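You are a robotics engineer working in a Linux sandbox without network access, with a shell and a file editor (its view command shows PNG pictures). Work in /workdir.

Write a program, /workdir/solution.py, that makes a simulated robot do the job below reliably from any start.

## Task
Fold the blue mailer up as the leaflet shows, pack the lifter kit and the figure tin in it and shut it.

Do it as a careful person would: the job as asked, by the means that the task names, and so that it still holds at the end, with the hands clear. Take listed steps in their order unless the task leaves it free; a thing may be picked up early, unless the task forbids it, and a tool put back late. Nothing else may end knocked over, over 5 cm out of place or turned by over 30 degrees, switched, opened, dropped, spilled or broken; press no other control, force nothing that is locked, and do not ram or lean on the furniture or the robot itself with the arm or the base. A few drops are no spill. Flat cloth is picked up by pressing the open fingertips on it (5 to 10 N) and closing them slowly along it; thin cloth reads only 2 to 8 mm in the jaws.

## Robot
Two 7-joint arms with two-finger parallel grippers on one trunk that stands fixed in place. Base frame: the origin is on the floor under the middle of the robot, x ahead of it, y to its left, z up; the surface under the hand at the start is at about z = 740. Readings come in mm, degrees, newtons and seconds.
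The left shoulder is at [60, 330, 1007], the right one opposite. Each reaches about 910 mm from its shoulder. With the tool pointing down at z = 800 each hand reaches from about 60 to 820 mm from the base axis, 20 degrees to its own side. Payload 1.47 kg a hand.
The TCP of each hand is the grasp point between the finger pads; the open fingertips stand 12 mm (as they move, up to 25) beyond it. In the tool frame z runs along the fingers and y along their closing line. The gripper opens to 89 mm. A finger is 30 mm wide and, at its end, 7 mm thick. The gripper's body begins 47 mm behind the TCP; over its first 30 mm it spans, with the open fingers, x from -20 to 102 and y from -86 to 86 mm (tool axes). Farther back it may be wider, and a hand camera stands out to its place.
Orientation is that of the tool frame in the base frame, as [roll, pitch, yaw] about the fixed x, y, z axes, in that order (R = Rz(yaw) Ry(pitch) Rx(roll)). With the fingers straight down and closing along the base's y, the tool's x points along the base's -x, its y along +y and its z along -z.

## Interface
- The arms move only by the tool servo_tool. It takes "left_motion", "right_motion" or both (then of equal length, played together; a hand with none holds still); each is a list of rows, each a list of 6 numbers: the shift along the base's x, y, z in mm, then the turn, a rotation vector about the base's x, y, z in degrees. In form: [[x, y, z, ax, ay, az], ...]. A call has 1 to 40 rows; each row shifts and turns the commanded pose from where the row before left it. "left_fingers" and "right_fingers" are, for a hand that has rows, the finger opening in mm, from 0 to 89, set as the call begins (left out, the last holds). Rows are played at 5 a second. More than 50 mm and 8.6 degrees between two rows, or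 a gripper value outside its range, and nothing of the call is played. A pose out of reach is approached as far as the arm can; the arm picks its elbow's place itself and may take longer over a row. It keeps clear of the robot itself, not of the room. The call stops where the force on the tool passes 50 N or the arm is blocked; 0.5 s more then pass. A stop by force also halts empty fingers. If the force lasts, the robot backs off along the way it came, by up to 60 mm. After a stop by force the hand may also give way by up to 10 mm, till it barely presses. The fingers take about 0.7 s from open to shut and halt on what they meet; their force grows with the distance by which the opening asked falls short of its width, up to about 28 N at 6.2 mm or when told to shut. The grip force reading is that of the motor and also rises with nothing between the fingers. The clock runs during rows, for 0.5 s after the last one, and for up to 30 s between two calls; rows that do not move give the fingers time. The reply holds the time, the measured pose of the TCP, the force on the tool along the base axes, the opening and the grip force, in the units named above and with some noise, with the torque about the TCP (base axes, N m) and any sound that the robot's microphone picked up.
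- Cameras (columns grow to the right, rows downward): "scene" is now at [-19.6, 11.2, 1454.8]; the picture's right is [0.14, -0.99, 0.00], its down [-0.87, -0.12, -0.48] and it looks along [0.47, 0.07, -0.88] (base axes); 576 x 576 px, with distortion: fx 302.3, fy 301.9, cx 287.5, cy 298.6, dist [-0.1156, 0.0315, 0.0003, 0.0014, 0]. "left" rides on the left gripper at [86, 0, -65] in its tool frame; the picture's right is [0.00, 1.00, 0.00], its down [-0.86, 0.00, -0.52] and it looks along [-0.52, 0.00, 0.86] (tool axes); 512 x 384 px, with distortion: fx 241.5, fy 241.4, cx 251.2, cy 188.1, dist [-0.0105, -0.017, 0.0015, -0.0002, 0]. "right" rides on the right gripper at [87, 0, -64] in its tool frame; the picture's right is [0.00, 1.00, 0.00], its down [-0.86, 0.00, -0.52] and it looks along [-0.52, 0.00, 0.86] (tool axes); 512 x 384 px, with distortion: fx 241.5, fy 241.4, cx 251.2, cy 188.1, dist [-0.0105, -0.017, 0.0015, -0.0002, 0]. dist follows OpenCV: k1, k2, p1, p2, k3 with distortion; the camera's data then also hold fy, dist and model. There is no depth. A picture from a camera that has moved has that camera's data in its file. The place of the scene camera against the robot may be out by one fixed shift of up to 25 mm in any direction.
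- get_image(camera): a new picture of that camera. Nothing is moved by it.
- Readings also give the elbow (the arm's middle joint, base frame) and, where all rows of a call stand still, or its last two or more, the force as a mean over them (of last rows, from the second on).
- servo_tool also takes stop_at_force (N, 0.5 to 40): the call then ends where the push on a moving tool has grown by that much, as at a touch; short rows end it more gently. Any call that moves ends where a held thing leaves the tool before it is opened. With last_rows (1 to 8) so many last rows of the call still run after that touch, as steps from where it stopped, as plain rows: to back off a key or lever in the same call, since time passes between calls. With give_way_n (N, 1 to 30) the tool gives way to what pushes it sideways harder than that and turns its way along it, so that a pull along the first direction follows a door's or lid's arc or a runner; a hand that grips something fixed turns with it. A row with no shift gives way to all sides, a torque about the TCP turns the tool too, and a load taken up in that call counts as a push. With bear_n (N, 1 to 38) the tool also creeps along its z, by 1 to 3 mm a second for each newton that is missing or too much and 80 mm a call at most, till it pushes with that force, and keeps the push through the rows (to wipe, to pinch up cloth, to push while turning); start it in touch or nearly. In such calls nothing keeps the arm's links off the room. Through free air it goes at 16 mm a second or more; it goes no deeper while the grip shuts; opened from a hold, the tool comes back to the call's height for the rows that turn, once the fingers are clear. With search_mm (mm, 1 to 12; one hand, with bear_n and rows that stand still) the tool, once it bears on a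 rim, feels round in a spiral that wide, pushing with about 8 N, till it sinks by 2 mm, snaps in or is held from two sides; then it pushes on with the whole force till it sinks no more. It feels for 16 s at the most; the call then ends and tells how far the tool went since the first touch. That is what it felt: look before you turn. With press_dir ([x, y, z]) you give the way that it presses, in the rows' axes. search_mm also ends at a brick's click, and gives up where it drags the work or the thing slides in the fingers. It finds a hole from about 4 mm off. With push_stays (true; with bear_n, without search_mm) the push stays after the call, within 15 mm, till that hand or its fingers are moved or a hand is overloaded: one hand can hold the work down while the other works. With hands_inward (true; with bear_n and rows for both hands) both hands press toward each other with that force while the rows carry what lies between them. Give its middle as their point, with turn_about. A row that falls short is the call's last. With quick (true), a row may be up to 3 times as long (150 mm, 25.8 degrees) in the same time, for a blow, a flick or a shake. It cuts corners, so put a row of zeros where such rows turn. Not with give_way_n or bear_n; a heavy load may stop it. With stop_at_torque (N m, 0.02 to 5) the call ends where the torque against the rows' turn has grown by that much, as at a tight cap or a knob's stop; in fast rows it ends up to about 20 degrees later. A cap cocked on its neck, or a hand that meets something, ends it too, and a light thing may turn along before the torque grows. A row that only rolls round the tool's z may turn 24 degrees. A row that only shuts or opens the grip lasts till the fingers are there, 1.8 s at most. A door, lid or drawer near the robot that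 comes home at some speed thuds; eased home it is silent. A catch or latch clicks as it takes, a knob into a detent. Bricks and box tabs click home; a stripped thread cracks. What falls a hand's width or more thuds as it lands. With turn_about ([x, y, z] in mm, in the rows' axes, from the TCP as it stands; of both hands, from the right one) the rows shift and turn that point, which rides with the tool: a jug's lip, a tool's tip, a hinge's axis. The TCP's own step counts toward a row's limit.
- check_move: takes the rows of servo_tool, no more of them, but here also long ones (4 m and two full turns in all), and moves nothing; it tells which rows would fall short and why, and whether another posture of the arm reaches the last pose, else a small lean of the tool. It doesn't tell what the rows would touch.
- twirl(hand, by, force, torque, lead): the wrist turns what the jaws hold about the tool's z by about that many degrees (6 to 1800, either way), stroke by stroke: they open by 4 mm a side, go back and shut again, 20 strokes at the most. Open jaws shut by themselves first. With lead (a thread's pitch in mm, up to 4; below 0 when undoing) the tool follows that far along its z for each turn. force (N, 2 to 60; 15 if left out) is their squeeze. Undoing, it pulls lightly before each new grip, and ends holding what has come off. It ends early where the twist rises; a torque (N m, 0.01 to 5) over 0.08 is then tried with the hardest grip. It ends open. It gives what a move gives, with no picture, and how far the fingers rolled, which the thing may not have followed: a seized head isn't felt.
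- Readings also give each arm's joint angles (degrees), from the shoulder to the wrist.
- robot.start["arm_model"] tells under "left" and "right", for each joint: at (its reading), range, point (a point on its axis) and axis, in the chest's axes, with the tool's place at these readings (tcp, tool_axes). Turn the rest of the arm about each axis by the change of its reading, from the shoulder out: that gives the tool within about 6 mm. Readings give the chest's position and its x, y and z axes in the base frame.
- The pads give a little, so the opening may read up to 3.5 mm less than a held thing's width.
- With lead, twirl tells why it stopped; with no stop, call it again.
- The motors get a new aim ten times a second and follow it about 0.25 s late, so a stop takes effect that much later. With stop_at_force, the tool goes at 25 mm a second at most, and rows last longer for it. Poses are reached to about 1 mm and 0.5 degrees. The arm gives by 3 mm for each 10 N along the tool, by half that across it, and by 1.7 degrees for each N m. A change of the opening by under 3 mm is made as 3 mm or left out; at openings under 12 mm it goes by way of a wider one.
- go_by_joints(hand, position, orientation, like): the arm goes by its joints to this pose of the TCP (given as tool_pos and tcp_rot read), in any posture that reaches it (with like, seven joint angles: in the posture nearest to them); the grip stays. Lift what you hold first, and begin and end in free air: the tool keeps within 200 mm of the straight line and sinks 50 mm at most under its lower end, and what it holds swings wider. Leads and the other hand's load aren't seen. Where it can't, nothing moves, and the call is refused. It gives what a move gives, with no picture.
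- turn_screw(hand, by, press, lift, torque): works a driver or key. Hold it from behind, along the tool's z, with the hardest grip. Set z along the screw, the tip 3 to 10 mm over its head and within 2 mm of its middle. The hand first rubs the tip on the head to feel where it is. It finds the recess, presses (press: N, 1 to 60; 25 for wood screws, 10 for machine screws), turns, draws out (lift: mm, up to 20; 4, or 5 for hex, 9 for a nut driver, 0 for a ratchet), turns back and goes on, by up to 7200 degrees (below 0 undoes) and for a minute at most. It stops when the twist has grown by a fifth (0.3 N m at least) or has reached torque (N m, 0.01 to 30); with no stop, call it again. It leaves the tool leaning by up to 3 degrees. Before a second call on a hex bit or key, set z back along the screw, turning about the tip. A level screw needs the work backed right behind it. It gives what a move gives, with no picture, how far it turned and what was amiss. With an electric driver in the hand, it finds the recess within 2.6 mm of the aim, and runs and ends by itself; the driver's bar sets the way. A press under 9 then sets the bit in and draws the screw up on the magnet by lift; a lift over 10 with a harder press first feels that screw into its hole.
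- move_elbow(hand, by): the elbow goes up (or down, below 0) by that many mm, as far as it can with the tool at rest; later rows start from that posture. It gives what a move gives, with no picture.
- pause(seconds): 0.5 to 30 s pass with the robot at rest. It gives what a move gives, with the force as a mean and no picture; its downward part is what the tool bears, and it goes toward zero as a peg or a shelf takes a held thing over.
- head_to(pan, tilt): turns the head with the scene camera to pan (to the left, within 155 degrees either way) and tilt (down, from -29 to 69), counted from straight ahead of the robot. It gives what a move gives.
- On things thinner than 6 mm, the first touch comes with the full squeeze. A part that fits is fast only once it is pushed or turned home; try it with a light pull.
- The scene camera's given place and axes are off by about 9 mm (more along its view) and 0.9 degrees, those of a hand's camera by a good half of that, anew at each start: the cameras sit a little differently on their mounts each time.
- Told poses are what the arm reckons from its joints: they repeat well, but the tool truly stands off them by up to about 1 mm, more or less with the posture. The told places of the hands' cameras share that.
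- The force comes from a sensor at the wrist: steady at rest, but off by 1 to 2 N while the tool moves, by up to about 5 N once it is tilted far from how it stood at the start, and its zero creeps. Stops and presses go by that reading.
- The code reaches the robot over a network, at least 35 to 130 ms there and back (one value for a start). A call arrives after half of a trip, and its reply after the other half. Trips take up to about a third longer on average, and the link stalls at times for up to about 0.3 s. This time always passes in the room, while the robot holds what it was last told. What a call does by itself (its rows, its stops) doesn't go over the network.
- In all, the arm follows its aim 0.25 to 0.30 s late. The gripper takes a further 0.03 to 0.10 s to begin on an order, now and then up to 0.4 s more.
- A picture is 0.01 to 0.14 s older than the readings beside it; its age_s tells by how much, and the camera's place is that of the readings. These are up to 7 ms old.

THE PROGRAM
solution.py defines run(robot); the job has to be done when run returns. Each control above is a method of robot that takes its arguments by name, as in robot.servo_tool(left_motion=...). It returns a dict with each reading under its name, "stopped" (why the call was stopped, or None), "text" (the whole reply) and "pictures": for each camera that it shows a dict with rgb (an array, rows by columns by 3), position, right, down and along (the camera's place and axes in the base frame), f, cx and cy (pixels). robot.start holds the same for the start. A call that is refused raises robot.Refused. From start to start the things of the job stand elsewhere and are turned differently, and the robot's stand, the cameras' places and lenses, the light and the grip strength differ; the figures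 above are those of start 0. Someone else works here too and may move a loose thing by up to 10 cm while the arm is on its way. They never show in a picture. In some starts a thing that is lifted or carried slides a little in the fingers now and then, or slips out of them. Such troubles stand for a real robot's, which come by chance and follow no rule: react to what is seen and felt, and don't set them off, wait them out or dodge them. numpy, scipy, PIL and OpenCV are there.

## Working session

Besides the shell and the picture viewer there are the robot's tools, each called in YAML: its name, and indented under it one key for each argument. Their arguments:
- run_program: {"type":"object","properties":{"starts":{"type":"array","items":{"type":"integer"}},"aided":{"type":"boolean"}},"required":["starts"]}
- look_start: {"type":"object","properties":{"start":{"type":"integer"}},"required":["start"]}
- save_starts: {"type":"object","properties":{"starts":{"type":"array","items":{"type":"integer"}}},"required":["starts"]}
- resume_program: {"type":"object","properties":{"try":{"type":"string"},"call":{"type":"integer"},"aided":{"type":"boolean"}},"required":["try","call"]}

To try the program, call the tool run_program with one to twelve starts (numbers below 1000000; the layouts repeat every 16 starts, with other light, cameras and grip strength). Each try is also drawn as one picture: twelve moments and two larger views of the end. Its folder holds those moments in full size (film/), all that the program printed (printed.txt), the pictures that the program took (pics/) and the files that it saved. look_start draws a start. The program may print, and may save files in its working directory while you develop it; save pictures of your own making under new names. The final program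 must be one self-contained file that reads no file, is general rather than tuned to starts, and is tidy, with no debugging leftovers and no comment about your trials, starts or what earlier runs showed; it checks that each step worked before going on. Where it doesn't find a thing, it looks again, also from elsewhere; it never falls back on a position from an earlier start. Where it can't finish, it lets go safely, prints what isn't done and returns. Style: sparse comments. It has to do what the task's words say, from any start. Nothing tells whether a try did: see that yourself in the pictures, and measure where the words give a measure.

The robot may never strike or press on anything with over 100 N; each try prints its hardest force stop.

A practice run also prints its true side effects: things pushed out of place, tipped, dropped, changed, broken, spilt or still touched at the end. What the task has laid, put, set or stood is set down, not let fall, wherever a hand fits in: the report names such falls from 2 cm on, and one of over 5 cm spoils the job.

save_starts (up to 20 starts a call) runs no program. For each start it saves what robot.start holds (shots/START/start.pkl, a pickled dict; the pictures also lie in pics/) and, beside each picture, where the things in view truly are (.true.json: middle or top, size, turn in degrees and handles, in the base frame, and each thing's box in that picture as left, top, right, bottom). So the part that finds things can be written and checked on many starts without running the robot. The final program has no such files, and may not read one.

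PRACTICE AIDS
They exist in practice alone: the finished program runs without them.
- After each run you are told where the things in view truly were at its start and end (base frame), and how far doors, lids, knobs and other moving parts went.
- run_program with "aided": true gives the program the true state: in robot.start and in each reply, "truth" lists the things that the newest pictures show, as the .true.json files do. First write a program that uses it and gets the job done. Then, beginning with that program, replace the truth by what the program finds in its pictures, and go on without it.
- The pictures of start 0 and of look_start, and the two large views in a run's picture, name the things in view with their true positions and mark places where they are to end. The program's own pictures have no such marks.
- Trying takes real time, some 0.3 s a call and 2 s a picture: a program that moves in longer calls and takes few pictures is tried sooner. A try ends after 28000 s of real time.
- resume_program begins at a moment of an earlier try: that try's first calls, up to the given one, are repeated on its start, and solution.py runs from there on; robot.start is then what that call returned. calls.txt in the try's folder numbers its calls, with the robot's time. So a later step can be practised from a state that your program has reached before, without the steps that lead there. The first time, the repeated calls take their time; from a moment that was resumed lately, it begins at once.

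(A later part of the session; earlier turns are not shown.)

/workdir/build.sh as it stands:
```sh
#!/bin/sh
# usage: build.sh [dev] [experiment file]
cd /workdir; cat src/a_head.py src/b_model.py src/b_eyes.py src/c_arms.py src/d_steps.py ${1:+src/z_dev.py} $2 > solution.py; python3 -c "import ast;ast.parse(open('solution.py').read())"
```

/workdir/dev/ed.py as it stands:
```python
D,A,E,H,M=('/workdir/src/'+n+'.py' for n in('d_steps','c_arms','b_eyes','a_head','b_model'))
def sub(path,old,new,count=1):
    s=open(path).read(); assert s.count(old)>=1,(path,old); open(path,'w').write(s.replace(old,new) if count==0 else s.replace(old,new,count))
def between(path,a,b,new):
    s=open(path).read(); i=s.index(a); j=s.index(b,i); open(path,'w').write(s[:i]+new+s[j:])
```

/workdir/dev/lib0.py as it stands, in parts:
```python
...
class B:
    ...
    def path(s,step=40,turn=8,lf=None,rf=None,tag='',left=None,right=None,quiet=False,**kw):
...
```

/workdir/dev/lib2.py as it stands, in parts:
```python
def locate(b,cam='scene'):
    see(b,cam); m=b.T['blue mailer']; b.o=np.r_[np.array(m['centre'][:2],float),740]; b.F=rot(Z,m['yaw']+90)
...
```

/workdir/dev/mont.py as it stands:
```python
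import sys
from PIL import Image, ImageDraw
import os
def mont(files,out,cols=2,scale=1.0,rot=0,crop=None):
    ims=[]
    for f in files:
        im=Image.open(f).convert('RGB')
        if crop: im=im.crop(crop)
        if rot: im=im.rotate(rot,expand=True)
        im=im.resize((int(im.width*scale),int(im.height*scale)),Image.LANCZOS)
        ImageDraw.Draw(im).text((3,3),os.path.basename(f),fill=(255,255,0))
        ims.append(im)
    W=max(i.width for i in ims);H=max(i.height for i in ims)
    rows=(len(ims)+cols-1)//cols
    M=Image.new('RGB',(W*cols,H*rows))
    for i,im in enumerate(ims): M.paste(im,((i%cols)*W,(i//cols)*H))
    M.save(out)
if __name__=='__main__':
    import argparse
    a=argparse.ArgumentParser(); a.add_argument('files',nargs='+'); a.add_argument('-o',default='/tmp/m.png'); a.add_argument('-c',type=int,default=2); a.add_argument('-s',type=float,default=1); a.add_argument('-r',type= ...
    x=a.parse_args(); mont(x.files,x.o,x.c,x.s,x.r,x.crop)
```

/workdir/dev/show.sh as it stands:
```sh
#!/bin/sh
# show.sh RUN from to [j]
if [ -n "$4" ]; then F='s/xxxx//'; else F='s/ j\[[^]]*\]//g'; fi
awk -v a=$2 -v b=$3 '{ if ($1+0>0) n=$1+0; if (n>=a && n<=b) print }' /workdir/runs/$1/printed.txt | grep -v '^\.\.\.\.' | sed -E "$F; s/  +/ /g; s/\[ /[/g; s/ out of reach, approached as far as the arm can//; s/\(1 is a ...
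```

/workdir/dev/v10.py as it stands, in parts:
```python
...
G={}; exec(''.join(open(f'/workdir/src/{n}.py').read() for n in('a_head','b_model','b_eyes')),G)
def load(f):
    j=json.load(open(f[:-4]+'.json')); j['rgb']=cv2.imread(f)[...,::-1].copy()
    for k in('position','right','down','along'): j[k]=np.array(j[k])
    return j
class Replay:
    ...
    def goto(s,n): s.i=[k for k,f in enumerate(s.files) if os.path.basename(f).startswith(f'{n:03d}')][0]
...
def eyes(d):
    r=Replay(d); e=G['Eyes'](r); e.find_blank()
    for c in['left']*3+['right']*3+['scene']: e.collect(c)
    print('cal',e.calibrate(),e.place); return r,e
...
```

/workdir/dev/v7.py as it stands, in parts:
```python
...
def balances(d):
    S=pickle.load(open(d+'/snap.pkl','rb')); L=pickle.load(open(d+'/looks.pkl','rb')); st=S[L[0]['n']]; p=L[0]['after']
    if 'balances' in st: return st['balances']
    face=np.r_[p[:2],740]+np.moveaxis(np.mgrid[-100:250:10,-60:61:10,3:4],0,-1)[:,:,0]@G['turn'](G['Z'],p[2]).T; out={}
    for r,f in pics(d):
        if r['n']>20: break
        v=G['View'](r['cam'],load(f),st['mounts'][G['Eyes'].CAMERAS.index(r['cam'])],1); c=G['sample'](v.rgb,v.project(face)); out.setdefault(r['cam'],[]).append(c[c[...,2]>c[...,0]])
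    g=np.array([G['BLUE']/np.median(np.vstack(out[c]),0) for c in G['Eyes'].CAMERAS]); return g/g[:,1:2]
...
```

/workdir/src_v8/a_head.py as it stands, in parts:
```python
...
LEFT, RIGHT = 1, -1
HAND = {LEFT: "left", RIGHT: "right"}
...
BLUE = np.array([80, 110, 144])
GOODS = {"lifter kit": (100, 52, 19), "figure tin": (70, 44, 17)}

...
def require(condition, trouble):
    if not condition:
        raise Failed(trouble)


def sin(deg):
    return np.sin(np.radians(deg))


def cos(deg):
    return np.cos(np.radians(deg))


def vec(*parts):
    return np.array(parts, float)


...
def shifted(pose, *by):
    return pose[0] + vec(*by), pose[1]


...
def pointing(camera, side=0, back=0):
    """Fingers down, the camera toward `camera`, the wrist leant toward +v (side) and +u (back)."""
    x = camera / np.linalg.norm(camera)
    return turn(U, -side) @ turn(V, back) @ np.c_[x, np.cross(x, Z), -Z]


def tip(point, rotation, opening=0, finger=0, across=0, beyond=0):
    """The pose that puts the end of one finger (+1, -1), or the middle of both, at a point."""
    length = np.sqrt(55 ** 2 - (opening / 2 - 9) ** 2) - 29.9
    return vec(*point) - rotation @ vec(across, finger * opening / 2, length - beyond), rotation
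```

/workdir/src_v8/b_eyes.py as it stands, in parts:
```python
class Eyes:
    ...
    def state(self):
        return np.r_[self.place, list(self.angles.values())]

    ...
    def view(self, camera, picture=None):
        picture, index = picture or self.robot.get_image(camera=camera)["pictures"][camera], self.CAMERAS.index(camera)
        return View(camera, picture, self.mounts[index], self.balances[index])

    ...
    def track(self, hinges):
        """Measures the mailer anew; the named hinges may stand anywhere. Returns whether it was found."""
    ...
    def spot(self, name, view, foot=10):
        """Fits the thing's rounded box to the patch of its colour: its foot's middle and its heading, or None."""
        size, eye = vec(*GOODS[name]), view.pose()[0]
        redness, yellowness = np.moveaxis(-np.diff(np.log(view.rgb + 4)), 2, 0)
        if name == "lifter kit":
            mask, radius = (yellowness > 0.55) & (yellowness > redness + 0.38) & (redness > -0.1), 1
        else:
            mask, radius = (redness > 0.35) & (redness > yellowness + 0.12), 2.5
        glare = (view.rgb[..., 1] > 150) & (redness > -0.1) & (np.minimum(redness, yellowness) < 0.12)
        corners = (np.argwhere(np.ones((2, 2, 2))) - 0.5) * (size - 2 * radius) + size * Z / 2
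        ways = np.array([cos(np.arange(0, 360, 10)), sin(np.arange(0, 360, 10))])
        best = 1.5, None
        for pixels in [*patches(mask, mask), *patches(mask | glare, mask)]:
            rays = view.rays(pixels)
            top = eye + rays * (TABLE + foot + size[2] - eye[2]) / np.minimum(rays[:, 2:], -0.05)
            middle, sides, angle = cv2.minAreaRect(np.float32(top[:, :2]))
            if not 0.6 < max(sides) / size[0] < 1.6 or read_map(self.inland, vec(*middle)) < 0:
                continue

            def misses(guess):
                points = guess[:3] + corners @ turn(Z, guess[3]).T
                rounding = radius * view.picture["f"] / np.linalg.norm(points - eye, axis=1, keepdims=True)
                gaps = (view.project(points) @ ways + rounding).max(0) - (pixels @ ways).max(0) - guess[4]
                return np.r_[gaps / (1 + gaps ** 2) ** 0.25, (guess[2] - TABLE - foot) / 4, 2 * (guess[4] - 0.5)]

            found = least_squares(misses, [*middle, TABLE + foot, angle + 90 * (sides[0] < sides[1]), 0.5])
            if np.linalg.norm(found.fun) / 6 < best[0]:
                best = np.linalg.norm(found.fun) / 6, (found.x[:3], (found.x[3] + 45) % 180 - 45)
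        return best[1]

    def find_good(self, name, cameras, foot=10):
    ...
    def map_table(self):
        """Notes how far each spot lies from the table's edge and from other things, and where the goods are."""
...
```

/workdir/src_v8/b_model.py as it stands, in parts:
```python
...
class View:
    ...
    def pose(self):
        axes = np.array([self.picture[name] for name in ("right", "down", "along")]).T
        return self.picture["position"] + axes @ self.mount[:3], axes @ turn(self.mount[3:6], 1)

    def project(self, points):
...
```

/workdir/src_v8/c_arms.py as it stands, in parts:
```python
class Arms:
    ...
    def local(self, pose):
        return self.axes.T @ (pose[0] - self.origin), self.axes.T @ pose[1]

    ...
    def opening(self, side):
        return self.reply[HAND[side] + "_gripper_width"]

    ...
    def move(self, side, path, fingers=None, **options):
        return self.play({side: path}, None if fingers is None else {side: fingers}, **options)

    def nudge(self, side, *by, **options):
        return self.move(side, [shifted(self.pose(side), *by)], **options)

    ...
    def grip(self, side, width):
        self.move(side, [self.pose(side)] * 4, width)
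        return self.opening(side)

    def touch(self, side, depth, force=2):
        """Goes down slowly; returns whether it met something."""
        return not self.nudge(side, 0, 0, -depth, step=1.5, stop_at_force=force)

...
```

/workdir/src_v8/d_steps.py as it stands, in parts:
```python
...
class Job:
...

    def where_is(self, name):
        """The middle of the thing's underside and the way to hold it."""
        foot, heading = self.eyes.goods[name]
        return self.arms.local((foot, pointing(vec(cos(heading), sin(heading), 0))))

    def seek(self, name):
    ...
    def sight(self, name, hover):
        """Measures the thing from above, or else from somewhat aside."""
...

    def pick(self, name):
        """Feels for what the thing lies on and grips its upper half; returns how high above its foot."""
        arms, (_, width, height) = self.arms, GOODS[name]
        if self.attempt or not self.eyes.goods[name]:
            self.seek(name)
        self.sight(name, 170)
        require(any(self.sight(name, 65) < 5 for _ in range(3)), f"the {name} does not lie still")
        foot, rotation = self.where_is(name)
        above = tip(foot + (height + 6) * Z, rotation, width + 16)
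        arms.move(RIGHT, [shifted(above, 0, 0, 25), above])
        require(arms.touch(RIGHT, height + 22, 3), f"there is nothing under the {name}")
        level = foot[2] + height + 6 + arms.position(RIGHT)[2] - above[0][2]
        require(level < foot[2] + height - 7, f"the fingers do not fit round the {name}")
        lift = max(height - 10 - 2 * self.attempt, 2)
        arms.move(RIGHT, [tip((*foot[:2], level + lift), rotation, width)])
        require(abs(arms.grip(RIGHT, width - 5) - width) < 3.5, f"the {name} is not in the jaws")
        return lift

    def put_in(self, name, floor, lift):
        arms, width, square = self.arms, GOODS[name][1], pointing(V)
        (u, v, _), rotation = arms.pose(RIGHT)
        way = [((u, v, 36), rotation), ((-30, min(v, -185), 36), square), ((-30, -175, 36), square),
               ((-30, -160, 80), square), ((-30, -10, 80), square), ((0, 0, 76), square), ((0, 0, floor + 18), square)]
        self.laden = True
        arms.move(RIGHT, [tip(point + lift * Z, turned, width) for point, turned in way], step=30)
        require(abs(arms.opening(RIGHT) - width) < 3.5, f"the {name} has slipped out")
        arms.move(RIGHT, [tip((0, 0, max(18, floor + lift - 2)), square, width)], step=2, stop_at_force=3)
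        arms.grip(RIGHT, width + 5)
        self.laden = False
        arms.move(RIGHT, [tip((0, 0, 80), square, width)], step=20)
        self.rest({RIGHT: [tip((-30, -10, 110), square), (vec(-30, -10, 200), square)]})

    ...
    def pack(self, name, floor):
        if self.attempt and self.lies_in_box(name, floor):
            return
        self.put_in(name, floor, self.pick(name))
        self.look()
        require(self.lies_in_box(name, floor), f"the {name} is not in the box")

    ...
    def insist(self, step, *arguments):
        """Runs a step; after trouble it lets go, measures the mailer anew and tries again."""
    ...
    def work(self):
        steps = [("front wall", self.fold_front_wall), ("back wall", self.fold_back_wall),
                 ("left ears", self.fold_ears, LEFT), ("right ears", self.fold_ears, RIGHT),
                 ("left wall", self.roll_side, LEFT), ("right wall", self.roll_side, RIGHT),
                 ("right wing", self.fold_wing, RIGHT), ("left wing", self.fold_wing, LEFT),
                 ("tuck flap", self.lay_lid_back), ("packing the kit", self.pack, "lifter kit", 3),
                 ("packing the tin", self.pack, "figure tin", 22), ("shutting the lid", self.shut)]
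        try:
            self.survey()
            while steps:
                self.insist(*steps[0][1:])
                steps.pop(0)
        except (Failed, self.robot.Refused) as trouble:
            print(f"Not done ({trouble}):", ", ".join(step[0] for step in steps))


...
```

View /tmp/m.png

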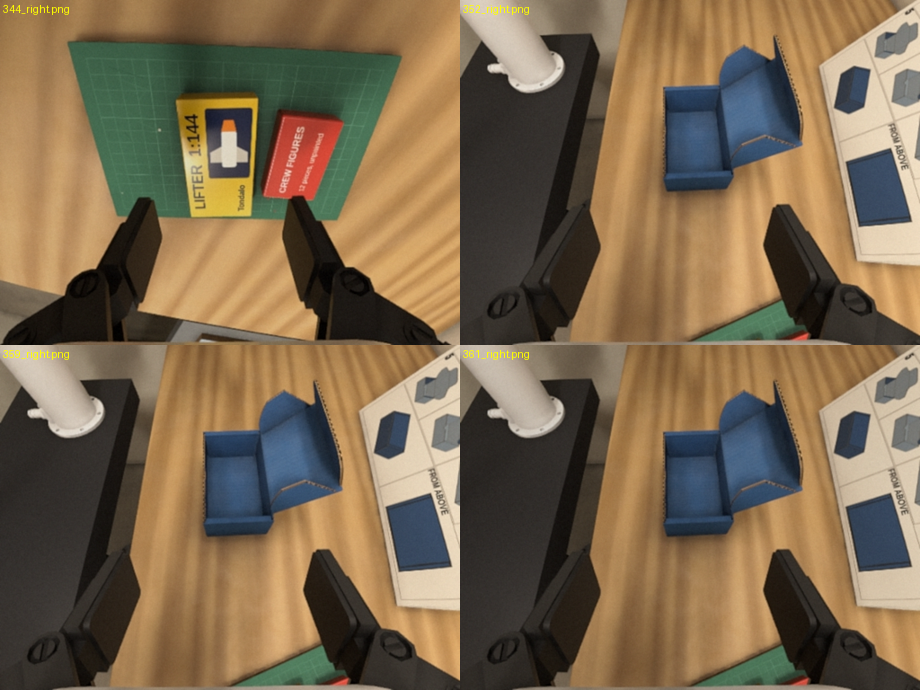

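```bash
cd /workdir; export OMP_NUM_THREADS=1; python3 - <<'E'
import sys; sys.path.insert(0,'dev')
from ed import *
sub(H,'GOODS = {"lifter kit": (100, 52, 19), "figure tin": (70, 44, 17)}','KIT, TIN = "lifter kit", "figure tin"\nGOODS = {KIT: (100, 52, 19), TIN: (70, 44, 17)}')
sub(E,'if name == "lifter kit":','if name == KIT:')
sub(D,'''    def where_is(self, name):
        """The middle of the thing's underside and the way to hold it."""
        foot, heading = self.eyes.goods[name]
        return self.arms.local((foot, pointing(vec(cos(heading), sin(heading), 0))))
''','''    def where_is(self, name, span=WIDTHWISE):
        """The middle of the thing's underside and the way to hold it."""
        foot, heading = self.eyes.goods[name]
        if span == LENGTHWISE:
            heading += 90 if heading < 45 else -90
        return self.arms.local((foot, pointing(vec(cos(heading), sin(heading), 0))))

    def finger_room(self, name, other, span=WIDTHWISE):
        """How far the open fingers round one thing stay from the other."""
        (foot, rotation), (middle, axes) = self.where_is(name, span), self.where_is(other)
        fingers = [(x, side * (GOODS[name][span] / 2 + y), 0) for x in (-15, 0, 15) for y in (8, 18) for side in HAND]
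        within = (foot + fingers @ rotation.T - middle) @ axes
        return (np.abs(within) - vec(*GOODS[other]) / 2)[:, :2].max(1).min()
''')
sub(H,'GOODS = {KIT: (100, 52, 19), TIN: (70, 44, 17)}','GOODS = {KIT: (100, 52, 19), TIN: (70, 44, 17)}\nLENGTHWISE, WIDTHWISE = 0, 1')
sub(D,'''    def pick(self, name):
        """Feels for what the thing lies on and grips its upper half; returns how high above its foot."""
        arms, (_, width, height) = self.arms, GOODS[name]
        if self.attempt or not self.eyes.goods[name]:
            self.seek(name)
        self.sight(name, 170)
        require(any(self.sight(name, 65) < 5 for _ in range(3)), f"the {name} does not lie still")
        foot, rotation = self.where_is(name)
        above = tip(foot + (height + 6) * Z, rotation, width + 16)
        arms.move(RIGHT, [shifted(above, 0, 0, 25), above])
''','''    def locate(self, name):
        if self.attempt or not self.eyes.goods[name]:
            self.seek(name)
        self.sight(name, 170)
        if name == KIT:
            self.eyes.find_good(TIN, ["right"])
        require(any(self.sight(name, 65) < 5 for _ in range(3)), f"the {name} does not lie still")

    def grasp(self, name, span=WIDTHWISE):
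        """Feels for what the thing lies on and grips its upper half; returns how high above its foot."""
        arms, width, height = self.arms, GOODS[name][span], GOODS[name][2]
        foot, rotation = self.where_is(name, span)
        above = tip(foot + (height + 6) * Z, rotation, width + 16)
        arms.move(RIGHT, [shifted(above, 0, 0, 25), above], width + 16)
''')
sub(D,'''    def put_in(self, name, floor, lift):
''','''    def set_tin_aside(self):
        arms = self.arms
        self.locate(TIN)
        foot, rotation = self.where_is(KIT)
        away = 22 * rotation[:, 1] * np.sign((self.where_is(TIN)[0] - foot) @ rotation[:, 1])
        self.grasp(TIN, max((WIDTHWISE, LENGTHWISE), key=lambda span: self.finger_room(TIN, KIT, span)))
        self.laden = True
        arms.move(RIGHT, [shifted(arms.pose(RIGHT), *by) for by in (5 * Z, 5 * Z + away)], step=8)
        arms.touch(RIGHT, 18, 3)
        arms.grip(RIGHT, arms.opening(RIGHT) + 14)
        self.laden = False
        arms.nudge(RIGHT, 0, 0, 60)

    def put_in(self, name, floor, lift):
''')
sub(D,'''        self.put_in(name, floor, self.pick(name))
''','''        self.locate(name)
        if name == KIT and self.eyes.goods[TIN] and self.finger_room(KIT, TIN) < 3:
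            self.set_tin_aside()
            self.locate(KIT)
        self.put_in(name, floor, self.grasp(name))
''')
sub(D,'''("packing the kit", self.pack, "lifter kit", 3),
                 ("packing the tin", self.pack, "figure tin", 22)''','''("packing the kit", self.pack, KIT, 3),
                 ("packing the tin", self.pack, TIN, 22)''')
E
python3 - <<'E'
import sys,pickle; sys.path.insert(0,'/workdir/dev')
from v10 import *
d='/workdir/runs/068_start409'
r,e=eyes(d); e.map_table(); print(e.goods)
for k in e.angles:
    if k not in('floor','lid','tuck'): e.angles[k]=90
e.angles.update(lid=-49,tuck=73)
e.fixed={k for k in e.angles if k not in('lid','tuck') and k[0]!='wing'}; e.place=np.array([418,129,2.])
r.goto(334); print(e.track(['lid','tuck']),e.place)
S={306:dict(state=e.state(),mounts=e.mounts,balances=e.balances,fixed=e.fixed,goods=e.goods,holder=None,aim=None),'maps':[np.int16(np.clip(m,-100,100)) for m in(e.inland,e.room)]}
pickle.dump(S,open(d+'/snap.pkl','wb'))
E
awk '$1>=303 && $1<=309' runs/068_start409/calls.txt | tr '\n' '|'
cat > /tmp/e2.py <<'E'
def work(self):
    self.insist(self.pack,KIT,3); self.insist(self.pack,TIN,22); self.insist(self.shut)
E
python3 dev/mkexp.py 068_start409 306 /tmp/e2.py; awk 'length>120' src/[a-d]*.py
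```

```text
cal True [392.   98.8  -5.8]
{'lifter kit': (array([ 459.3, -237.4,  750.2]), np.float64(111.15057326313718)), 'figure tin': (array([ 553.9, -203.3,  749.6]), np.float64(104.07000264546599))}
True [419.5 129.6   2.3]
303 537.7 s servo_tool|304 537.8 s get_image|305 537.9 s get_image|306 538.0 s get_image|307 541.4 s servo_tool|308 541.5 s get_image|309 542.8 s servo_tool|
```

resume_program:
  try: "068_start409"
  call: 306
  aided: true

```text
start 409: the program ran to its end; ended at 723 s after 131 calls; force stops 0; side effects: none; picture: runs/069_start409/film.png
truly, at the start (base frame, mm): blue mailer middle [391.0, 98.0, 741.0], turned -96.0 degrees; lifter kit middle [457.0, -238.0, 759.0], turned 113.0 degrees; blue mailer inside top [395.0, 98.0, 743.0], turned -96.0 degrees; figure tin middle [551.0, -204.0, 758.0], turned 106.0 degrees; blue mailer left outer wall middle [403.0, 218.0, 741.0], turned to -0.0 degrees (shut 90.0, open 0.0); blue mailer left back ear middle [483.0, 197.0, 741.0], turned to 0.0 degrees (shut 90.0, open 0.0); blue mailer left wall top middle [406.0, 252.0, 741.0], turned to -0.0 degrees (shut 90.0, open 0.0); swap goods board middle [504.0, -221.0, 745.0], turned 110.0 degrees; blue mailer back wall middle [473.0, 90.0, 741.0], turned to -0.0 degrees (shut 90.0, open 0.0); blue mailer left inner wall middle [410.0, 286.0, 741.0], turned to -0.0 degrees (shut 90.0, open 0.0); blue mailer left front ear middle [320.0, 213.0, 741.0], turned to -0.0 degrees (shut 90.0, open 0.0); blue mailer left lid wing middle [564.0, 181.0, 741.0], turned to 0.0 degrees (shut 90.0, open 0.0); blue mailer front wall middle [308.0, 107.0, 741.0], turned to 0.0 degrees (shut 90.0, open 0.0); blue mailer right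 inner wall middle [372.0, -90.0, 741.0], turned to -0.0 degrees (shut 90.0, open 0.0); blue mailer lid middle [554.0, 82.0, 741.0], turned to -0.0 degrees (shut 90.0, open 0.0); blue mailer right wall top middle [375.0, -56.0, 741.0], turned to -0.0 degrees (shut 90.0, open 0.0)
truly, at the end (base frame, mm): blue mailer left wall top middle [415.0, 212.0, 804.0], turned to 92.8 degrees (shut 90.0, open 0.0); blue mailer right wall top middle [422.0, 42.0, 805.0], turned to 89.5 degrees (shut 90.0, open 0.0); blue mailer left lid wing middle [417.0, 204.0, 780.0], turned to 90.2 degrees (shut 90.0, open 0.0); blue mailer left outer wall middle [415.0, 216.0, 773.0], turned to 89.6 degrees (shut 90.0, open 0.0); blue mailer right lid wing middle [423.0, 50.0, 780.0], turned to 90.2 degrees (shut 90.0, open 0.0); blue mailer right outer wall middle [422.0, 39.0, 773.0], turned to 89.6 degrees (shut 90.0, open 0.0); blue mailer left inner wall middle [415.0, 208.0, 774.0], turned to 86.5 degrees (shut 90.0, open 0.0); blue mailer right inner wall middle [422.0, 46.0, 774.0], turned to 89.9 degrees (shut 90.0, open 0.0); blue mailer lid middle [419.0, 127.0, 803.0], turned to 91.1 degrees (shut 90.0, open 0.0); blue mailer front wall middle [367.0, 125.0, 773.0], turned to 89.2 degrees (shut 90.0, open 0.0); blue mailer back wall middle [469.0, 129.0, 773.0], turned to 91.1 degrees (shut 90.0, open 0.0); swap goods board middle [504.0, -221.0, 745.0], turned 110.0 degrees
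truly, parts that move: blue mailer left outer wall turns from 90 (shut) to 0 (open) degrees: -0 at the start, -0 to 90.4 on the way, 89.6 at the end; blue mailer left back ear turns from 90 (shut) to 0 (open) degrees: 0 at the start, -16.3 to 153.9 on the way, 89.4 at the end; blue mailer left wall top turns from 90 (shut) to 0 (open) degrees: -0 at the start, -0 to 97.4 on the way, 92.8 at the end; blue mailer back wall turns from 90 (shut) to 0 (open) degrees: -0 at the start, -0 to 143.7 on the way, 91.1 at the end; blue mailer left inner wall turns from 90 (shut) to 0 (open) degrees: -0 at the start, -0 to 109.6 on the way, 86.5 at the end; blue mailer left front ear turns from 90 (shut) to 0 (open) degrees: -0 at the start, -23 to 153.6 on the way, 90 at the end; blue mailer left lid wing turns from 90 (shut) to 0 (open) degrees: 0 at the start, 0 to 157.8 on the way, 90.2 at the end; blue mailer front wall turns from 90 (shut) to 0 (open) degrees: 0 at the start, -20.9 to 146.6 on the way, 89.2 at the end
:1259<_work:1406  r[-38.   -0.9 102.1] e[-0.  -0.9  1. ] F[1.  0.5 1.7] w0.0 j[-78 -39 124 104  38  58 -62] 
427 tuck_in:1260<_work:1406  r[-38.2  -1.   86.9] e[-0.2 -0.1  0.8] F[0.8 0.2 4.6] w0.0 j[-79 -40 125 104  39  57 -63] 
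429 rest:761<_work:1406  r[ -29.5 -149.9  218.6] e[ 0.5  0.1 -1.4] F[1.7 0.5 0.7] w0.0 j[-37 -11  76 121  12  62 -59] 
430 rest:763<_work:1406 go_by_joints right [-87  60 110 150 -11  30 -60] [121.1, -572.0, 1169.2] 
431 rest:764<_work:1406  r[ -27.8 -198.9  260.2] e[ 0.1  0.5 -0.3] F[1.7 0.3 0.3] w88.3 j[-87  60 110 150 -11  30 -60] 
432 rest:761<_work:1406  l[  2.1 199.4 166.9] e[-0.6  0.3 -5.5] F[-1.6  0.9  0.9] w9.6 j[-110   17   82  138   39   72  -45] 
433 rest:763<_work:1406 go_by_joints left [-134   34  113  136   23   75 -112] [-8.1, 468.9, 1261.1] 
434 rest:764<_work:1406  l[-12.3 200.9 259.8] e[-0.1  0.  -0.3] F[-1.5  0.9  0.7] w88.8 j[-134   34  113  136   23   75 -112] 
437 LOOK shut:1273<_work:1406 [418.7 128.1   2.3] err [-0.3  1.1  0.3] q [556   2] lid*=88/91  1s
........................................................................................................................................................................................................................................................................................................................................................................................................................................................................................................................................................................................................................................................................................................................................................................................................................................................................................................................................................................................................................................................................................................................................................................................................................................................................................................................................................................................................................................................................................................................................
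```

```bash
cd /workdir; W=170 dev/show.sh 069_start409 306 372 | sed -E 's/<_work:[0-9]+//'; grep -E 'Trouble|!!' runs/069_start409/printed.txt | cut -c1-200
```

```text
307 sight:1142 r[25.3 -368.2 205.6] e[0.5 0.1 1. ] F[0.8 0.3 0.1] w67.9 
308 SPOT lifter kit right (([458.1, -237.2, 750.1]), 113) err (([1.1, 0.8, 0.6]), (-0.2))
309 SPOT figure tin right (([552.2, -203.7, 750.8]), 106) err (([1.2, 0.3, 1.3]), (-0.2))
310 sight:1142 r[23. -368.3 98.3] e[-0.6 -0.3 -1.2] F[0.5 0.3 0.2] w67.9 
311 SPOT lifter kit right (([462.5, -236.5, 750.8]), 113) err (([-1.5, -0.5, 1.3]), (-0.2))
312 grasp:1160 r[28.7 -367. 55.2] e[0.6 0.6 0.3] F[0.7 0.3 -0.2] w67.9 
313 grasp:1161 r[28.8 -367.1 48. ] e[0.7 0.5 34.1] F[0.5 0.1 1.4] w67.9 touch
Trouble: the fingers do not fit round the lifter kit
314 let_go:784 r[28.8 -367.1 48. ] e[0. -0. 0.] F[1. 0.3 0. ] w88.1 
315 rest:761 r[27.8 -170.2 269.6] e[-0.6 -0.2 -0.4] F[0.7 0.8 0.1] w88.1 
316 rest:763 go_by_joints right [-86 60 110 150 -11 30 -59] [124.2, -569.9, 1171.1] 
317 rest:764 r[-27.9 -199.3 259.8] e[-0. -0.2 -0.5] F[1.3 0.1 -0.3] w88.1 
320 LOOK take_stock:803 [419.6 129.5 2.3] err [1.6 0.5 0.3] q [591 15] lid*=-50/-48 tuck*=74/73 winL*=90/90 winR*=90/90 1s
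321 rest:761 l[-12.3 200.3 260. ] e[0.1 -0.1 0. ] F[-0.9 0.9 0.7] w88.3 r[-27.9 -199.2 259.8] e[0. 0. 0.] F[1.1 0.3 -0.1] w88.1 
322 rest:763 go_by_joints left [-129 41 110 136 17 73 -107] [-13.9, 497.9, 1240.9] 
323 rest:763 go_by_joints right [-86 60 109 150 -11 30 -59] [124.8, -569.9, 1171.0] 
324 rest:764 l[-12.3 200.3 260. ] e[0. 0. 0.] F[-0.9 0.9 0.6] w88.3 r[-27.9 -199.2 259.8] e[0. 0. 0.] F[1.3 0. -0.3] w88.1 
327 LOOK gather:811 [419.6 129.5 2.3] err [1.6 0.5 0.3] q [592 14] 0s
328 SPOT lifter kit right None err None
329 SPOT lifter kit left (([499. , -239.3, 742.7]), 113) err (([4. , -11.3, -6.8]), (0.1))
330 park:756 go_by_joints right [-127 45 129 124 -19 86 -105] [-19.9, -502.0, 1237.0] 
332 SPOT lifter kit scene (([498. , -228.3, 750.3]), 112) err (([3. , -0.3, 0.8]), (-1.4))
334 sight:1142 r[63.4 -361.2 204.6] e[-0.5 -0.5 -0.1] F[1.2 0.5 0.1] w67.9 
335 SPOT lifter kit right (([497.2, -227.8, 751.2]), 113) err (([2.2, 0.2, 1.7]), (-0.3))
336 SPOT figure tin right (([552.9, -204.3, 750.8]), 106) err (([1.9, -0.3, 1.3]), (-0.3))
337 sight:1142 r[63.8 -359.3 100.6] e[0.6 0.9 0.1] F[0.9 0.3 0.1] w67.9 
338 SPOT lifter kit right (([497.1, -228.3, 750.9]), 113) err (([2.1, -0.3, 1.4]), (-0.4))
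339 park:756 go_by_joints right [-128 45 129 124 -19 86 -105] [-20.1, -500.0, 1238.1] 
341 SPOT figure tin scene (([554.3, -202.4, 749.7]), 107) err (([3.3, 1.6, 0.2]), (1.4))
343 sight:1142 r[121. -337.1 204.1] e[-0.2 -0. 0.1] F[0.9 0.3 0.5] w60.0 
344 SPOT figure tin right (([552. , -204.2, 750.7]), 106) err (([1. , -0.2, 1.2]), (-0.4))
345 sight:1142 r[118.4 -337.9 99.8] e[-0.5 0.9 -0.2] F[1.4 0.4 0.2] w60.0 
346 SPOT figure tin right (([552.6, -204.5, 750.6]), 105) err (([1.6, -0.5, 1.1]), (-0.9))
347 grasp:1160 r[119.7 -340.5 46.9] e[0.2 -1.3 -0. ] F[1.1 -0.1 0.4] w85.9 
348 grasp:1161 r[119.9 -339.4 23.9] e[0.5 -0.2 16. ] F[1.3 0.5 0.7] w85.9 touch
349 grasp:1165 r[119.3 -339.3 33.7] e[-0.1 -0.2 -0.4] F[1.3 0.1 -0.2] w85.9 
350 grasp:1166 r[119.4 -339.3 33.8] e[-0. -0.2 -0.3] F[1.3 -0.2 0. ] w70.1 
351 set_tin_aside:1176 r[140.3 -332.3 38.7] e[0.2 -0.8 -0.4] F[1.3 -0.2 -0.2] w70.1 
352 set_tin_aside:1177 r[140.5 -331.6 34. ] e[0.5 -0.1 12.9] F[1.3 0. 0.4] w70.1 touch
353 set_tin_aside:1178 r[140.5 -331.6 34. ] e[0. -0. 0.] F[1.4 0.1 0.1] w84.0 
354 set_tin_aside:1180 r[140.6 -332.6 93.9] e[0.1 -1. -0.1] F[1.5 0. 0.3] w84.0 
355 park:756 go_by_joints right [-128 45 129 124 -18 86 -106] [-20.2, -498.9, 1238.9] 
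357 SPOT lifter kit scene (([496.9, -228.3, 750.4]), 112) err (([1.9, -0.3, 0.9]), (-1.1))
359 sight:1142 r[62.5 -360.1 203.9] e[-0.2 0.6 -0.9] F[1.5 0.1 -0.3] w67.9 
360 SPOT lifter kit right (([496.9, -228.2, 751. ]), 113) err (([1.9, -0.2, 1.5]), (-0.4))
361 SPOT figure tin right (([573.7, -197.2, 750.4]), 105) err (([2.7, -0.2, 0.9]), (-0.1))
362 sight:1142 r[62.9 -360.6 101.1] e[0.1 -0. 0.7] F[1.3 0.1 0.3] w67.9 
363 SPOT lifter kit right (([496.9, -228. , 751. ]), 112) err (([1.9, 0. , 1.5]), (-0.5))
364 grasp:1160 r[62.5 -360.6 54.6] e[-0.3 -0.2 -0.5] F[1.3 -0.1 0.5] w67.9 
365 grasp:1161 r[63.4 -360.3 29.7] e[0.6 0. 15.6] F[1.2 0.3 0.8] w68.4 touch
366 grasp:1165 r[61.7 -361. 39.4] e[-1.2 -0.7 -0.6] F[1.3 0. -0.1] w67.9 
367 grasp:1166 r[62.3 -361.1 39.6] e[-0.6 -0.7 -0.4] F[1.1 0.3 0.3] w51.1 
368 put_in:1188 r[-0.4 0.2 50.7] e[-0.4 0.2 0.3] F[1.3 0.5 -0.1] w51.1 
369 put_in:1190 r[-0.8 0.2 40.3] e[-0.8 0.2 -0.1] F[1.3 0.3 -0.2] w51.1 
370 put_in:1191 r[-0.7 0.1 40.4] e[-0.7 0.1 -0. ] F[1.2 0.4 0.3] w56.4 
371 put_in:1193 r[-1.2 0.4 102.2] e[-1.2 0.4 -0.2] F[1.4 0.2 -0.1] w56.4 
372 rest:761 r[-31.1 -10.1 199.9] e[-1.1 -0.1 -0.1] F[1.2 0.4 -0.2] w56.4 
Trouble: the fingers do not fit round the lifter kit
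```

```bash
cd /workdir; export OMP_NUM_THREADS=1; python3 - <<'E'
import sys; sys.path.insert(0,'dev')
from ed import *
sub(D,'''        require(abs(arms.grip(RIGHT, width - 5) - width) < 3.5, f"the {name} is not in the jaws")
''','''        require(abs(arms.grip(RIGHT, width - 5) - width) < 3.5, f"the {name} is not in the jaws")
        self.eyes.find_good(name, ["right"])
        require(np.linalg.norm((self.where_is(name)[0] - foot)[:2]) < 10, f"the {name} is not held by its middle")
''')
E
cat > /tmp/e2.py <<'E'
def work(self):
    self.insist(self.pack,KIT,3); self.insist(self.pack,TIN,22)
E
python3 dev/mkexp.py 068_start409 306 /tmp/e2.py; awk 'length>120' src/[a-d]*.py
```

```text
(no output)
```

resume_program:
  try: "068_start409"
  call: 306
  aided: true

```text
start 409: the program ran to its end; ended at 653 s after 94 calls; force stops 0; side effects: none; picture: runs/070_start409/film.png
truly, at the start (base frame, mm): blue mailer middle [391.0, 98.0, 741.0], turned -96.0 degrees; lifter kit middle [457.0, -238.0, 759.0], turned 113.0 degrees; blue mailer inside top [395.0, 98.0, 743.0], turned -96.0 degrees; figure tin middle [551.0, -204.0, 758.0], turned 106.0 degrees; blue mailer left outer wall middle [403.0, 218.0, 741.0], turned to -0.0 degrees (shut 90.0, open 0.0); blue mailer left back ear middle [483.0, 197.0, 741.0], turned to 0.0 degrees (shut 90.0, open 0.0); blue mailer left wall top middle [406.0, 252.0, 741.0], turned to -0.0 degrees (shut 90.0, open 0.0); swap goods board middle [504.0, -221.0, 745.0], turned 110.0 degrees; blue mailer back wall middle [473.0, 90.0, 741.0], turned to -0.0 degrees (shut 90.0, open 0.0); blue mailer left inner wall middle [410.0, 286.0, 741.0], turned to -0.0 degrees (shut 90.0, open 0.0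); blue mailer left front ear middle [320.0, 213.0, 741.0], turned to -0.0 degrees (shut 90.0, open 0.0); blue mailer left lid wing middle [564.0, 181.0, 741.0], turned to 0.0 degrees (shut 90.0, open 0.0); blue mailer front wall middle [308.0, 107.0, 741.0], turned to 0.0 degrees (shut 90.0, open 0.0); blue mailer right inner wall middle [372.0, -90.0, 741.0], turned to -0.0 degrees (shut 90.0, open 0.0); blue mailer lid middle [554.0, 82.0, 741.0], turned to -0.0 degrees (shut 90.0, open 0.0); blue mailer right wall top middle [375.0, -56.0, 741.0], turned to -0.0 degrees (shut 90.0, open 0.0)
truly, at the end (base frame, mm): blue mailer middle [419.0, 129.0, 741.0], turned -88.0 degrees; lifter kit middle [420.0, 130.0, 752.0], turned 93.0 degrees; blue mailer inside top [423.0, 129.0, 743.0], turned -88.0 degrees; figure tin middle [421.0, 131.0, 770.0], turned 92.0 degrees; blue mailer left lid wing middle [490.0, 209.0, 855.0], turned to 90.2 degrees (shut 90.0, open 0.0); blue mailer right lid wing middle [496.0, 55.0, 855.0], turned to 90.3 degrees (shut 90.0, open 0.0); blue mailer right wall top middle [422.0, 44.0, 805.0], turned to 89.5 degrees (shut 90.0, open 0.0); blue mailer left wall top middle [415.0, 214.0, 804.0], turned to 92.7 degrees (shut 90.0, open 0.0); blue mailer left outer wall middle [415.0, 217.0, 773.0], turned to 89.6 degrees (shut 90.0, open 0.0); blue mailer right outer wall middle [423.0, 40.0, 773.0], turned to 89.6 degrees (shut 90.0, open 0.0); blue mailer right front ear middle [393.0, 43.0, 772.0], turned to 89.4 degrees (shut 90.0, open 0.0); blue mailer right inner wall middle [422.0, 47.0, 774.0], turned to 89.9 degrees (shut 90.0, open 0.0); blue mailer left inner wall middle [416.0, 210.0, 774.0], turned to 86.6 degrees (shut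 90.0, open 0.0); blue mailer left front ear middle [387.0, 213.0, 772.0], turned to 89.4 degrees (shut 90.0, open 0.0); blue mailer tuck flap middle [535.0, 134.0, 895.0], turned to 72.7 degrees (shut 90.0, open 0.0); blue mailer right back ear middle [451.0, 45.0, 772.0], turned to 89.4 degrees (shut 90.0, open 0.0)
truly, parts that move: blue mailer left outer wall turns from 90 (shut) to 0 (open) degrees: -0 at the start, -0 to 89.6 on the way, 89.6 at the end; blue mailer left back ear turns from 90 (shut) to 0 (open) degrees: 0 at the start, 0 to 89.4 on the way, 89.4 at the end; blue mailer left wall top turns from 90 (shut) to 0 (open) degrees: -0 at the start, -0 to 92.7 on the way, 92.7 at the end; blue mailer back wall turns from 90 (shut) to 0 (open) degrees: -0 at the start, -0 to 89.6 on the way, 89.6 at the end; blue mailer left inner wall turns from 90 (shut) to 0 (open) degrees: -0 at the start, -0 to 86.6 on the way, 86.6 at the end; blue mailer left front ear turns from 90 (shut) to 0 (open) degrees: -0 at the start, -0 to 89.4 on the way, 89.4 at the end; blue mailer left lid wing turns from 90 (shut) to 0 (open) degrees: 0 at the start, 0 to 90.2 on the way, 90.2 at the end; blue mailer front wall turns from 90 (shut) to 0 (open) degrees: 0 at the start, 0 to 89.9 on the way, 89.9 at the end
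 err None
390 put_in:1190<_work:1408  r[-0.2 -0.  70. ] e[-0.2 -0.  -0.5] F[1.4 0.  0.1] w43.9 j[ 11  46  52  97 -42  58 -15] 
391 put_in:1192<_work:1408  r[ 0.3 -0.  52.5] e[ 0.3 -0.   2. ] F[ 1.3 -0.3  1.5] w43.9 j[ 12  47  50  97 -43  57 -15] touch
392 put_in:1193<_work:1408  r[ 0.3 -0.  52.6] e[0.  0.  0.1] F[1.5 0.1 0.7] w49.2 j[ 12  47  50  97 -43  57 -15] 
393 put_in:1195<_work:1408  r[ -0.2   0.1 103.5] e[-0.2  0.1 -0. ] F[1.7 0.3 0.5] w49.2 j[ 10  43  54  96 -38  61 -17] 
394 rest:761<_work:1408  r[-29.7 -11.1 200. ] e[ 0.3 -1.1  0. ] F[ 1.6 -0.1  0.2] w49.2 j[  3  32  63  97 -30  70 -19] 
395 rest:763<_work:1408 go_by_joints right [-86  60 110 150 -11  29 -59] [126.0, -569.8, 1171.1] 
396 rest:764<_work:1408  r[ -28.2 -198.6  260.9] e[ 0.1  0.1 -0.2] F[1.1 0.5 0.1] w88.8 j[-86  60 109 149 -11  29 -59] 
399 LOOK pack:1213<_work:1408 [420.5 129.7   2.4] err [1.5 0.7 0.4] q [590  11]   0s
400 SPOT figure tin right (array([423.9, 137. , 758.4]), 92) err (array([ 2.9,  6. , -3.1]), np.float64(0.1))
.....................................................................................................................................................................................................................................................................................................................................................................................................................................................................................................................................................................................................................................................................................................................................................................................................................................................................................................................................................................................................................................................................................................................................................................................................................................................................................................................................................................................................................................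...................................................................................................
```

```bash
cd /workdir; grep -A1 -E 'grasp:1166' runs/070_start409/printed.txt | grep SPOT | cut -c1-150; P=runs/070_start409/pics; ls $P | grep right.png | tr '\n' ' '; python3 - <<'E'
import glob,json,os
F=[f for f in sorted(glob.glob('/workdir/runs/070_start409/pics/*right.png')) if json.load(open(f[:-4]+'.json'))['position'][2]<850]
print(F); os.system('python3 /workdir/dev/mont.py '+' '.join(F)+' -c 3 -s 0.8 -o /tmp/m.png')
E
```

```text
351 SPOT figure tin right None err None
369 SPOT lifter kit right None err None
389 SPOT figure tin right None err None
351_right.png 352_right.png 354_right.png 362_right.png 369_right.png 371_right.png 378_right.png 379_right.png 381_right.png 387_right.png 389_right.png 394_right.png 404_right.png 405_right.png 407_right.png 412_right.png 421_right.png 423_right.png 425_right.png 427_right.png 432_right.png 441_right.png 443_right.png ['/workdir/runs/070_start409/pics/394_right.png', '/workdir/runs/070_start409/pics/412_right.png', '/workdir/runs/070_start409/pics/432_right.png']
```

View /tmp/m.png

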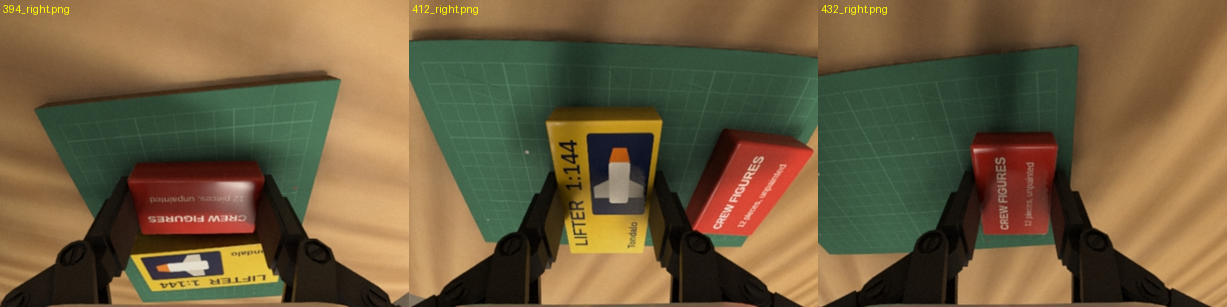

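```bash
cd /workdir; export OMP_NUM_THREADS=1; cat > dev/v11.py <<'E'
import sys,pickle; sys.path.insert(0,'/workdir/dev')
from v10 import *
S=pickle.load(open('/workdir/runs/068_start409/snap.pkl','rb')); st=S[306]
e=G['Eyes'](None); e.mounts[:]=st['mounts']; e.balances[:]=st['balances']; e.inland=np.float32(S['maps'][0])
ls=G['least_squares']
def spy(f,x):
    r=ls(f,x); print('    fit',r.x,round(np.linalg.norm(r.fun)/6,2),r.fun[::3]); return r
G['least_squares']=spy
for n,name in((394,'figure tin'),(412,'lifter kit'),(432,'figure tin'),(407,'lifter kit'),(427,'figure tin')):
    print(n,e.spot(name,e.view('right',load(f'/workdir/runs/070_start409/pics/{n}_right.png'))))
E
python3 dev/v11.py; grep -E 'SPOT' runs/070_start409/printed.txt | sed -E 's/np.float64|array//g' | sed -n '10,30p' | cut -c1-120
```

```text
    fit [ 556.3 -204.6  761.2  108.9    0.3] 2.06 [-2.9 -2.3 -0.2  2.8  0.8 -3.1 -0.3  2.1 -1.6 -1.5  0.8  2.   2.8]
    fit [ 556.3 -204.6  761.2  108.9    0.3] 2.06 [-2.9 -2.3 -0.2  2.8  0.8 -3.1 -0.3  2.1 -1.6 -1.5  0.8  2.   2.8]
394 None
    fit [ 496.3 -228.3  758.1  107.7   -0. ] 2.23 [ 2.8 -4.3 -2.1  2.7 -0.4 -2.1 -0.3 -0.1  0.5 -1.3 -2.1  1.4  2. ]
    fit [ 496.3 -228.3  758.1  107.7   -0. ] 2.23 [ 2.8 -4.3 -2.1  2.7 -0.4 -2.1 -0.3 -0.1  0.5 -1.3 -2.1  1.4  2. ]
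412 None
    fit [ 572.3 -192.1  763.6   98.6   -0. ] 2.33 [ 2.  -4.1 -2.2  2.8  0.4 -2.5 -2.8  1.  -0.1 -1.1 -1.6  2.4  3.4]
    fit [ 572.3 -192.1  763.6   98.6   -0. ] 2.33 [ 2.  -4.1 -2.2  2.8  0.4 -2.5 -2.8  1.  -0.1 -1.1 -1.6  2.4  3.4]
432 None
    fit [ 497.1 -228.   750.5  112.4    0.3] 0.46 [-0.9  0.2  0.7 -0.6 -0.1  0.  -0.1 -0.6  0.4 -0.8  0.3 -0.6  0.1]
    fit [ 497.1 -228.   750.5  112.4    0.3] 0.46 [-0.9  0.2  0.7 -0.6 -0.1  0.  -0.1 -0.6  0.4 -0.8  0.3 -0.6  0.1]
407 (array([ 497.1, -228. ,  750.5]), np.float64(112.40328724716551))
    fit [ 573.2 -196.8  749.2  105.2    0.3] 0.4 [-0.2  0.2  0.1  0.2  0.  -0.2 -0.5  0.2  0.7 -1.  -0.   0.2 -0.2]
    fit [ 573.2 -196.8  749.2  105.2    0.3] 0.4 [-0.2  0.2  0.1  0.2  0.  -0.2 -0.5  0.2  0.7 -1.  -0.   0.2 -0.2]
427 (array([ 573.2, -196.8,  749.2]), np.float64(105.23051004354318))
341 SPOT figure tin scene (([ 554.8, -202.7,  749.6]), 107) err (([3.8, 1.3, 0.1]), (0.6))
344 SPOT figure tin right (([ 552.1, -204.3,  750.5]), 105) err (([ 1.1, -0.3,  1. ]), (-0.8))
346 SPOT figure tin right (([ 552.3, -204.6,  750.6]), 105) err (([ 1.3, -0.6,  1.1]), (-0.9))
351 SPOT figure tin right None err None
358 SPOT lifter kit scene (([ 496.9, -228.1,  750.3]), 113) err (([ 1.9, -0.1,  0.8]), (-0.4))
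361 SPOT lifter kit right (([ 496.8, -227.7,  750.9]), 113) err (([1.8, 0.3, 1.4]), (-0.5))
362 SPOT figure tin right (([ 573.7, -196.1,  750.7]), 105) err (([ 2.7, -0.1,  1.2]), (0.1))
364 SPOT lifter kit right (([ 497.1, -228. ,  750.5]), 112) err (([2.1, 0. , 1. ]), (-0.6))
369 SPOT lifter kit right None err None
380 SPOT lifter kit right (([421.8, 134.6, 738.7]), 94) err (([ 1.8,  4.6, -3.8]), (0.8))
382 SPOT figure tin right (([ 572.9, -196.6,  748.8]), 105) err (([ 1.9, -0.6, -0.7]), (0.4))
384 SPOT figure tin right (([ 573.2, -196.8,  749.2]), 105) err (([ 2.2, -0.8, -0.3]), (0.2))
389 SPOT figure tin right None err None
400 SPOT figure tin right (([423.9, 137. , 758.4]), 92) err (([ 2.9,  6. , -3.1]), (0.1))
```

```bash
cd /workdir; export OMP_NUM_THREADS=1; cat >> dev/v11.py <<'E'
out=[]
for n,name,p,h in((412,'lifter kit',(497,-228,750),112.5),(432,'figure tin',(573.2,-196.8,749.5),105.2)):
    v=e.view('right',load(f'/workdir/runs/070_start409/pics/{n}_right.png')); size=np.array(G['GOODS'][name],float)
    im=np.ascontiguousarray(v.picture['rgb'][...,::-1])
    c=(np.argwhere(np.ones((2,2,2)))-.5)*size+size*G['Z']/2
    for q in v.project(p+c@G['turn'](G['Z'],h).T): cv2.circle(im,tuple(np.int32(q)),2,(255,255,0),-1)
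    redness,yellowness=np.moveaxis(-np.diff(np.log(v.rgb+4)),2,0)
    mask=(yellowness > 0.55) & (yellowness > redness + 0.38) & (redness > -0.1) if name=='lifter kit' else (redness > 0.35) & (redness > yellowness + 0.12)
    for px in G['patches'](mask,mask): cv2.polylines(im,[np.int32(px)],True,(255,0,255),1)
    out.append(im)
cv2.imwrite('/tmp/m.png',np.hstack(out))
E
python3 dev/v11.py >/dev/null
```

```text
(no output)
```

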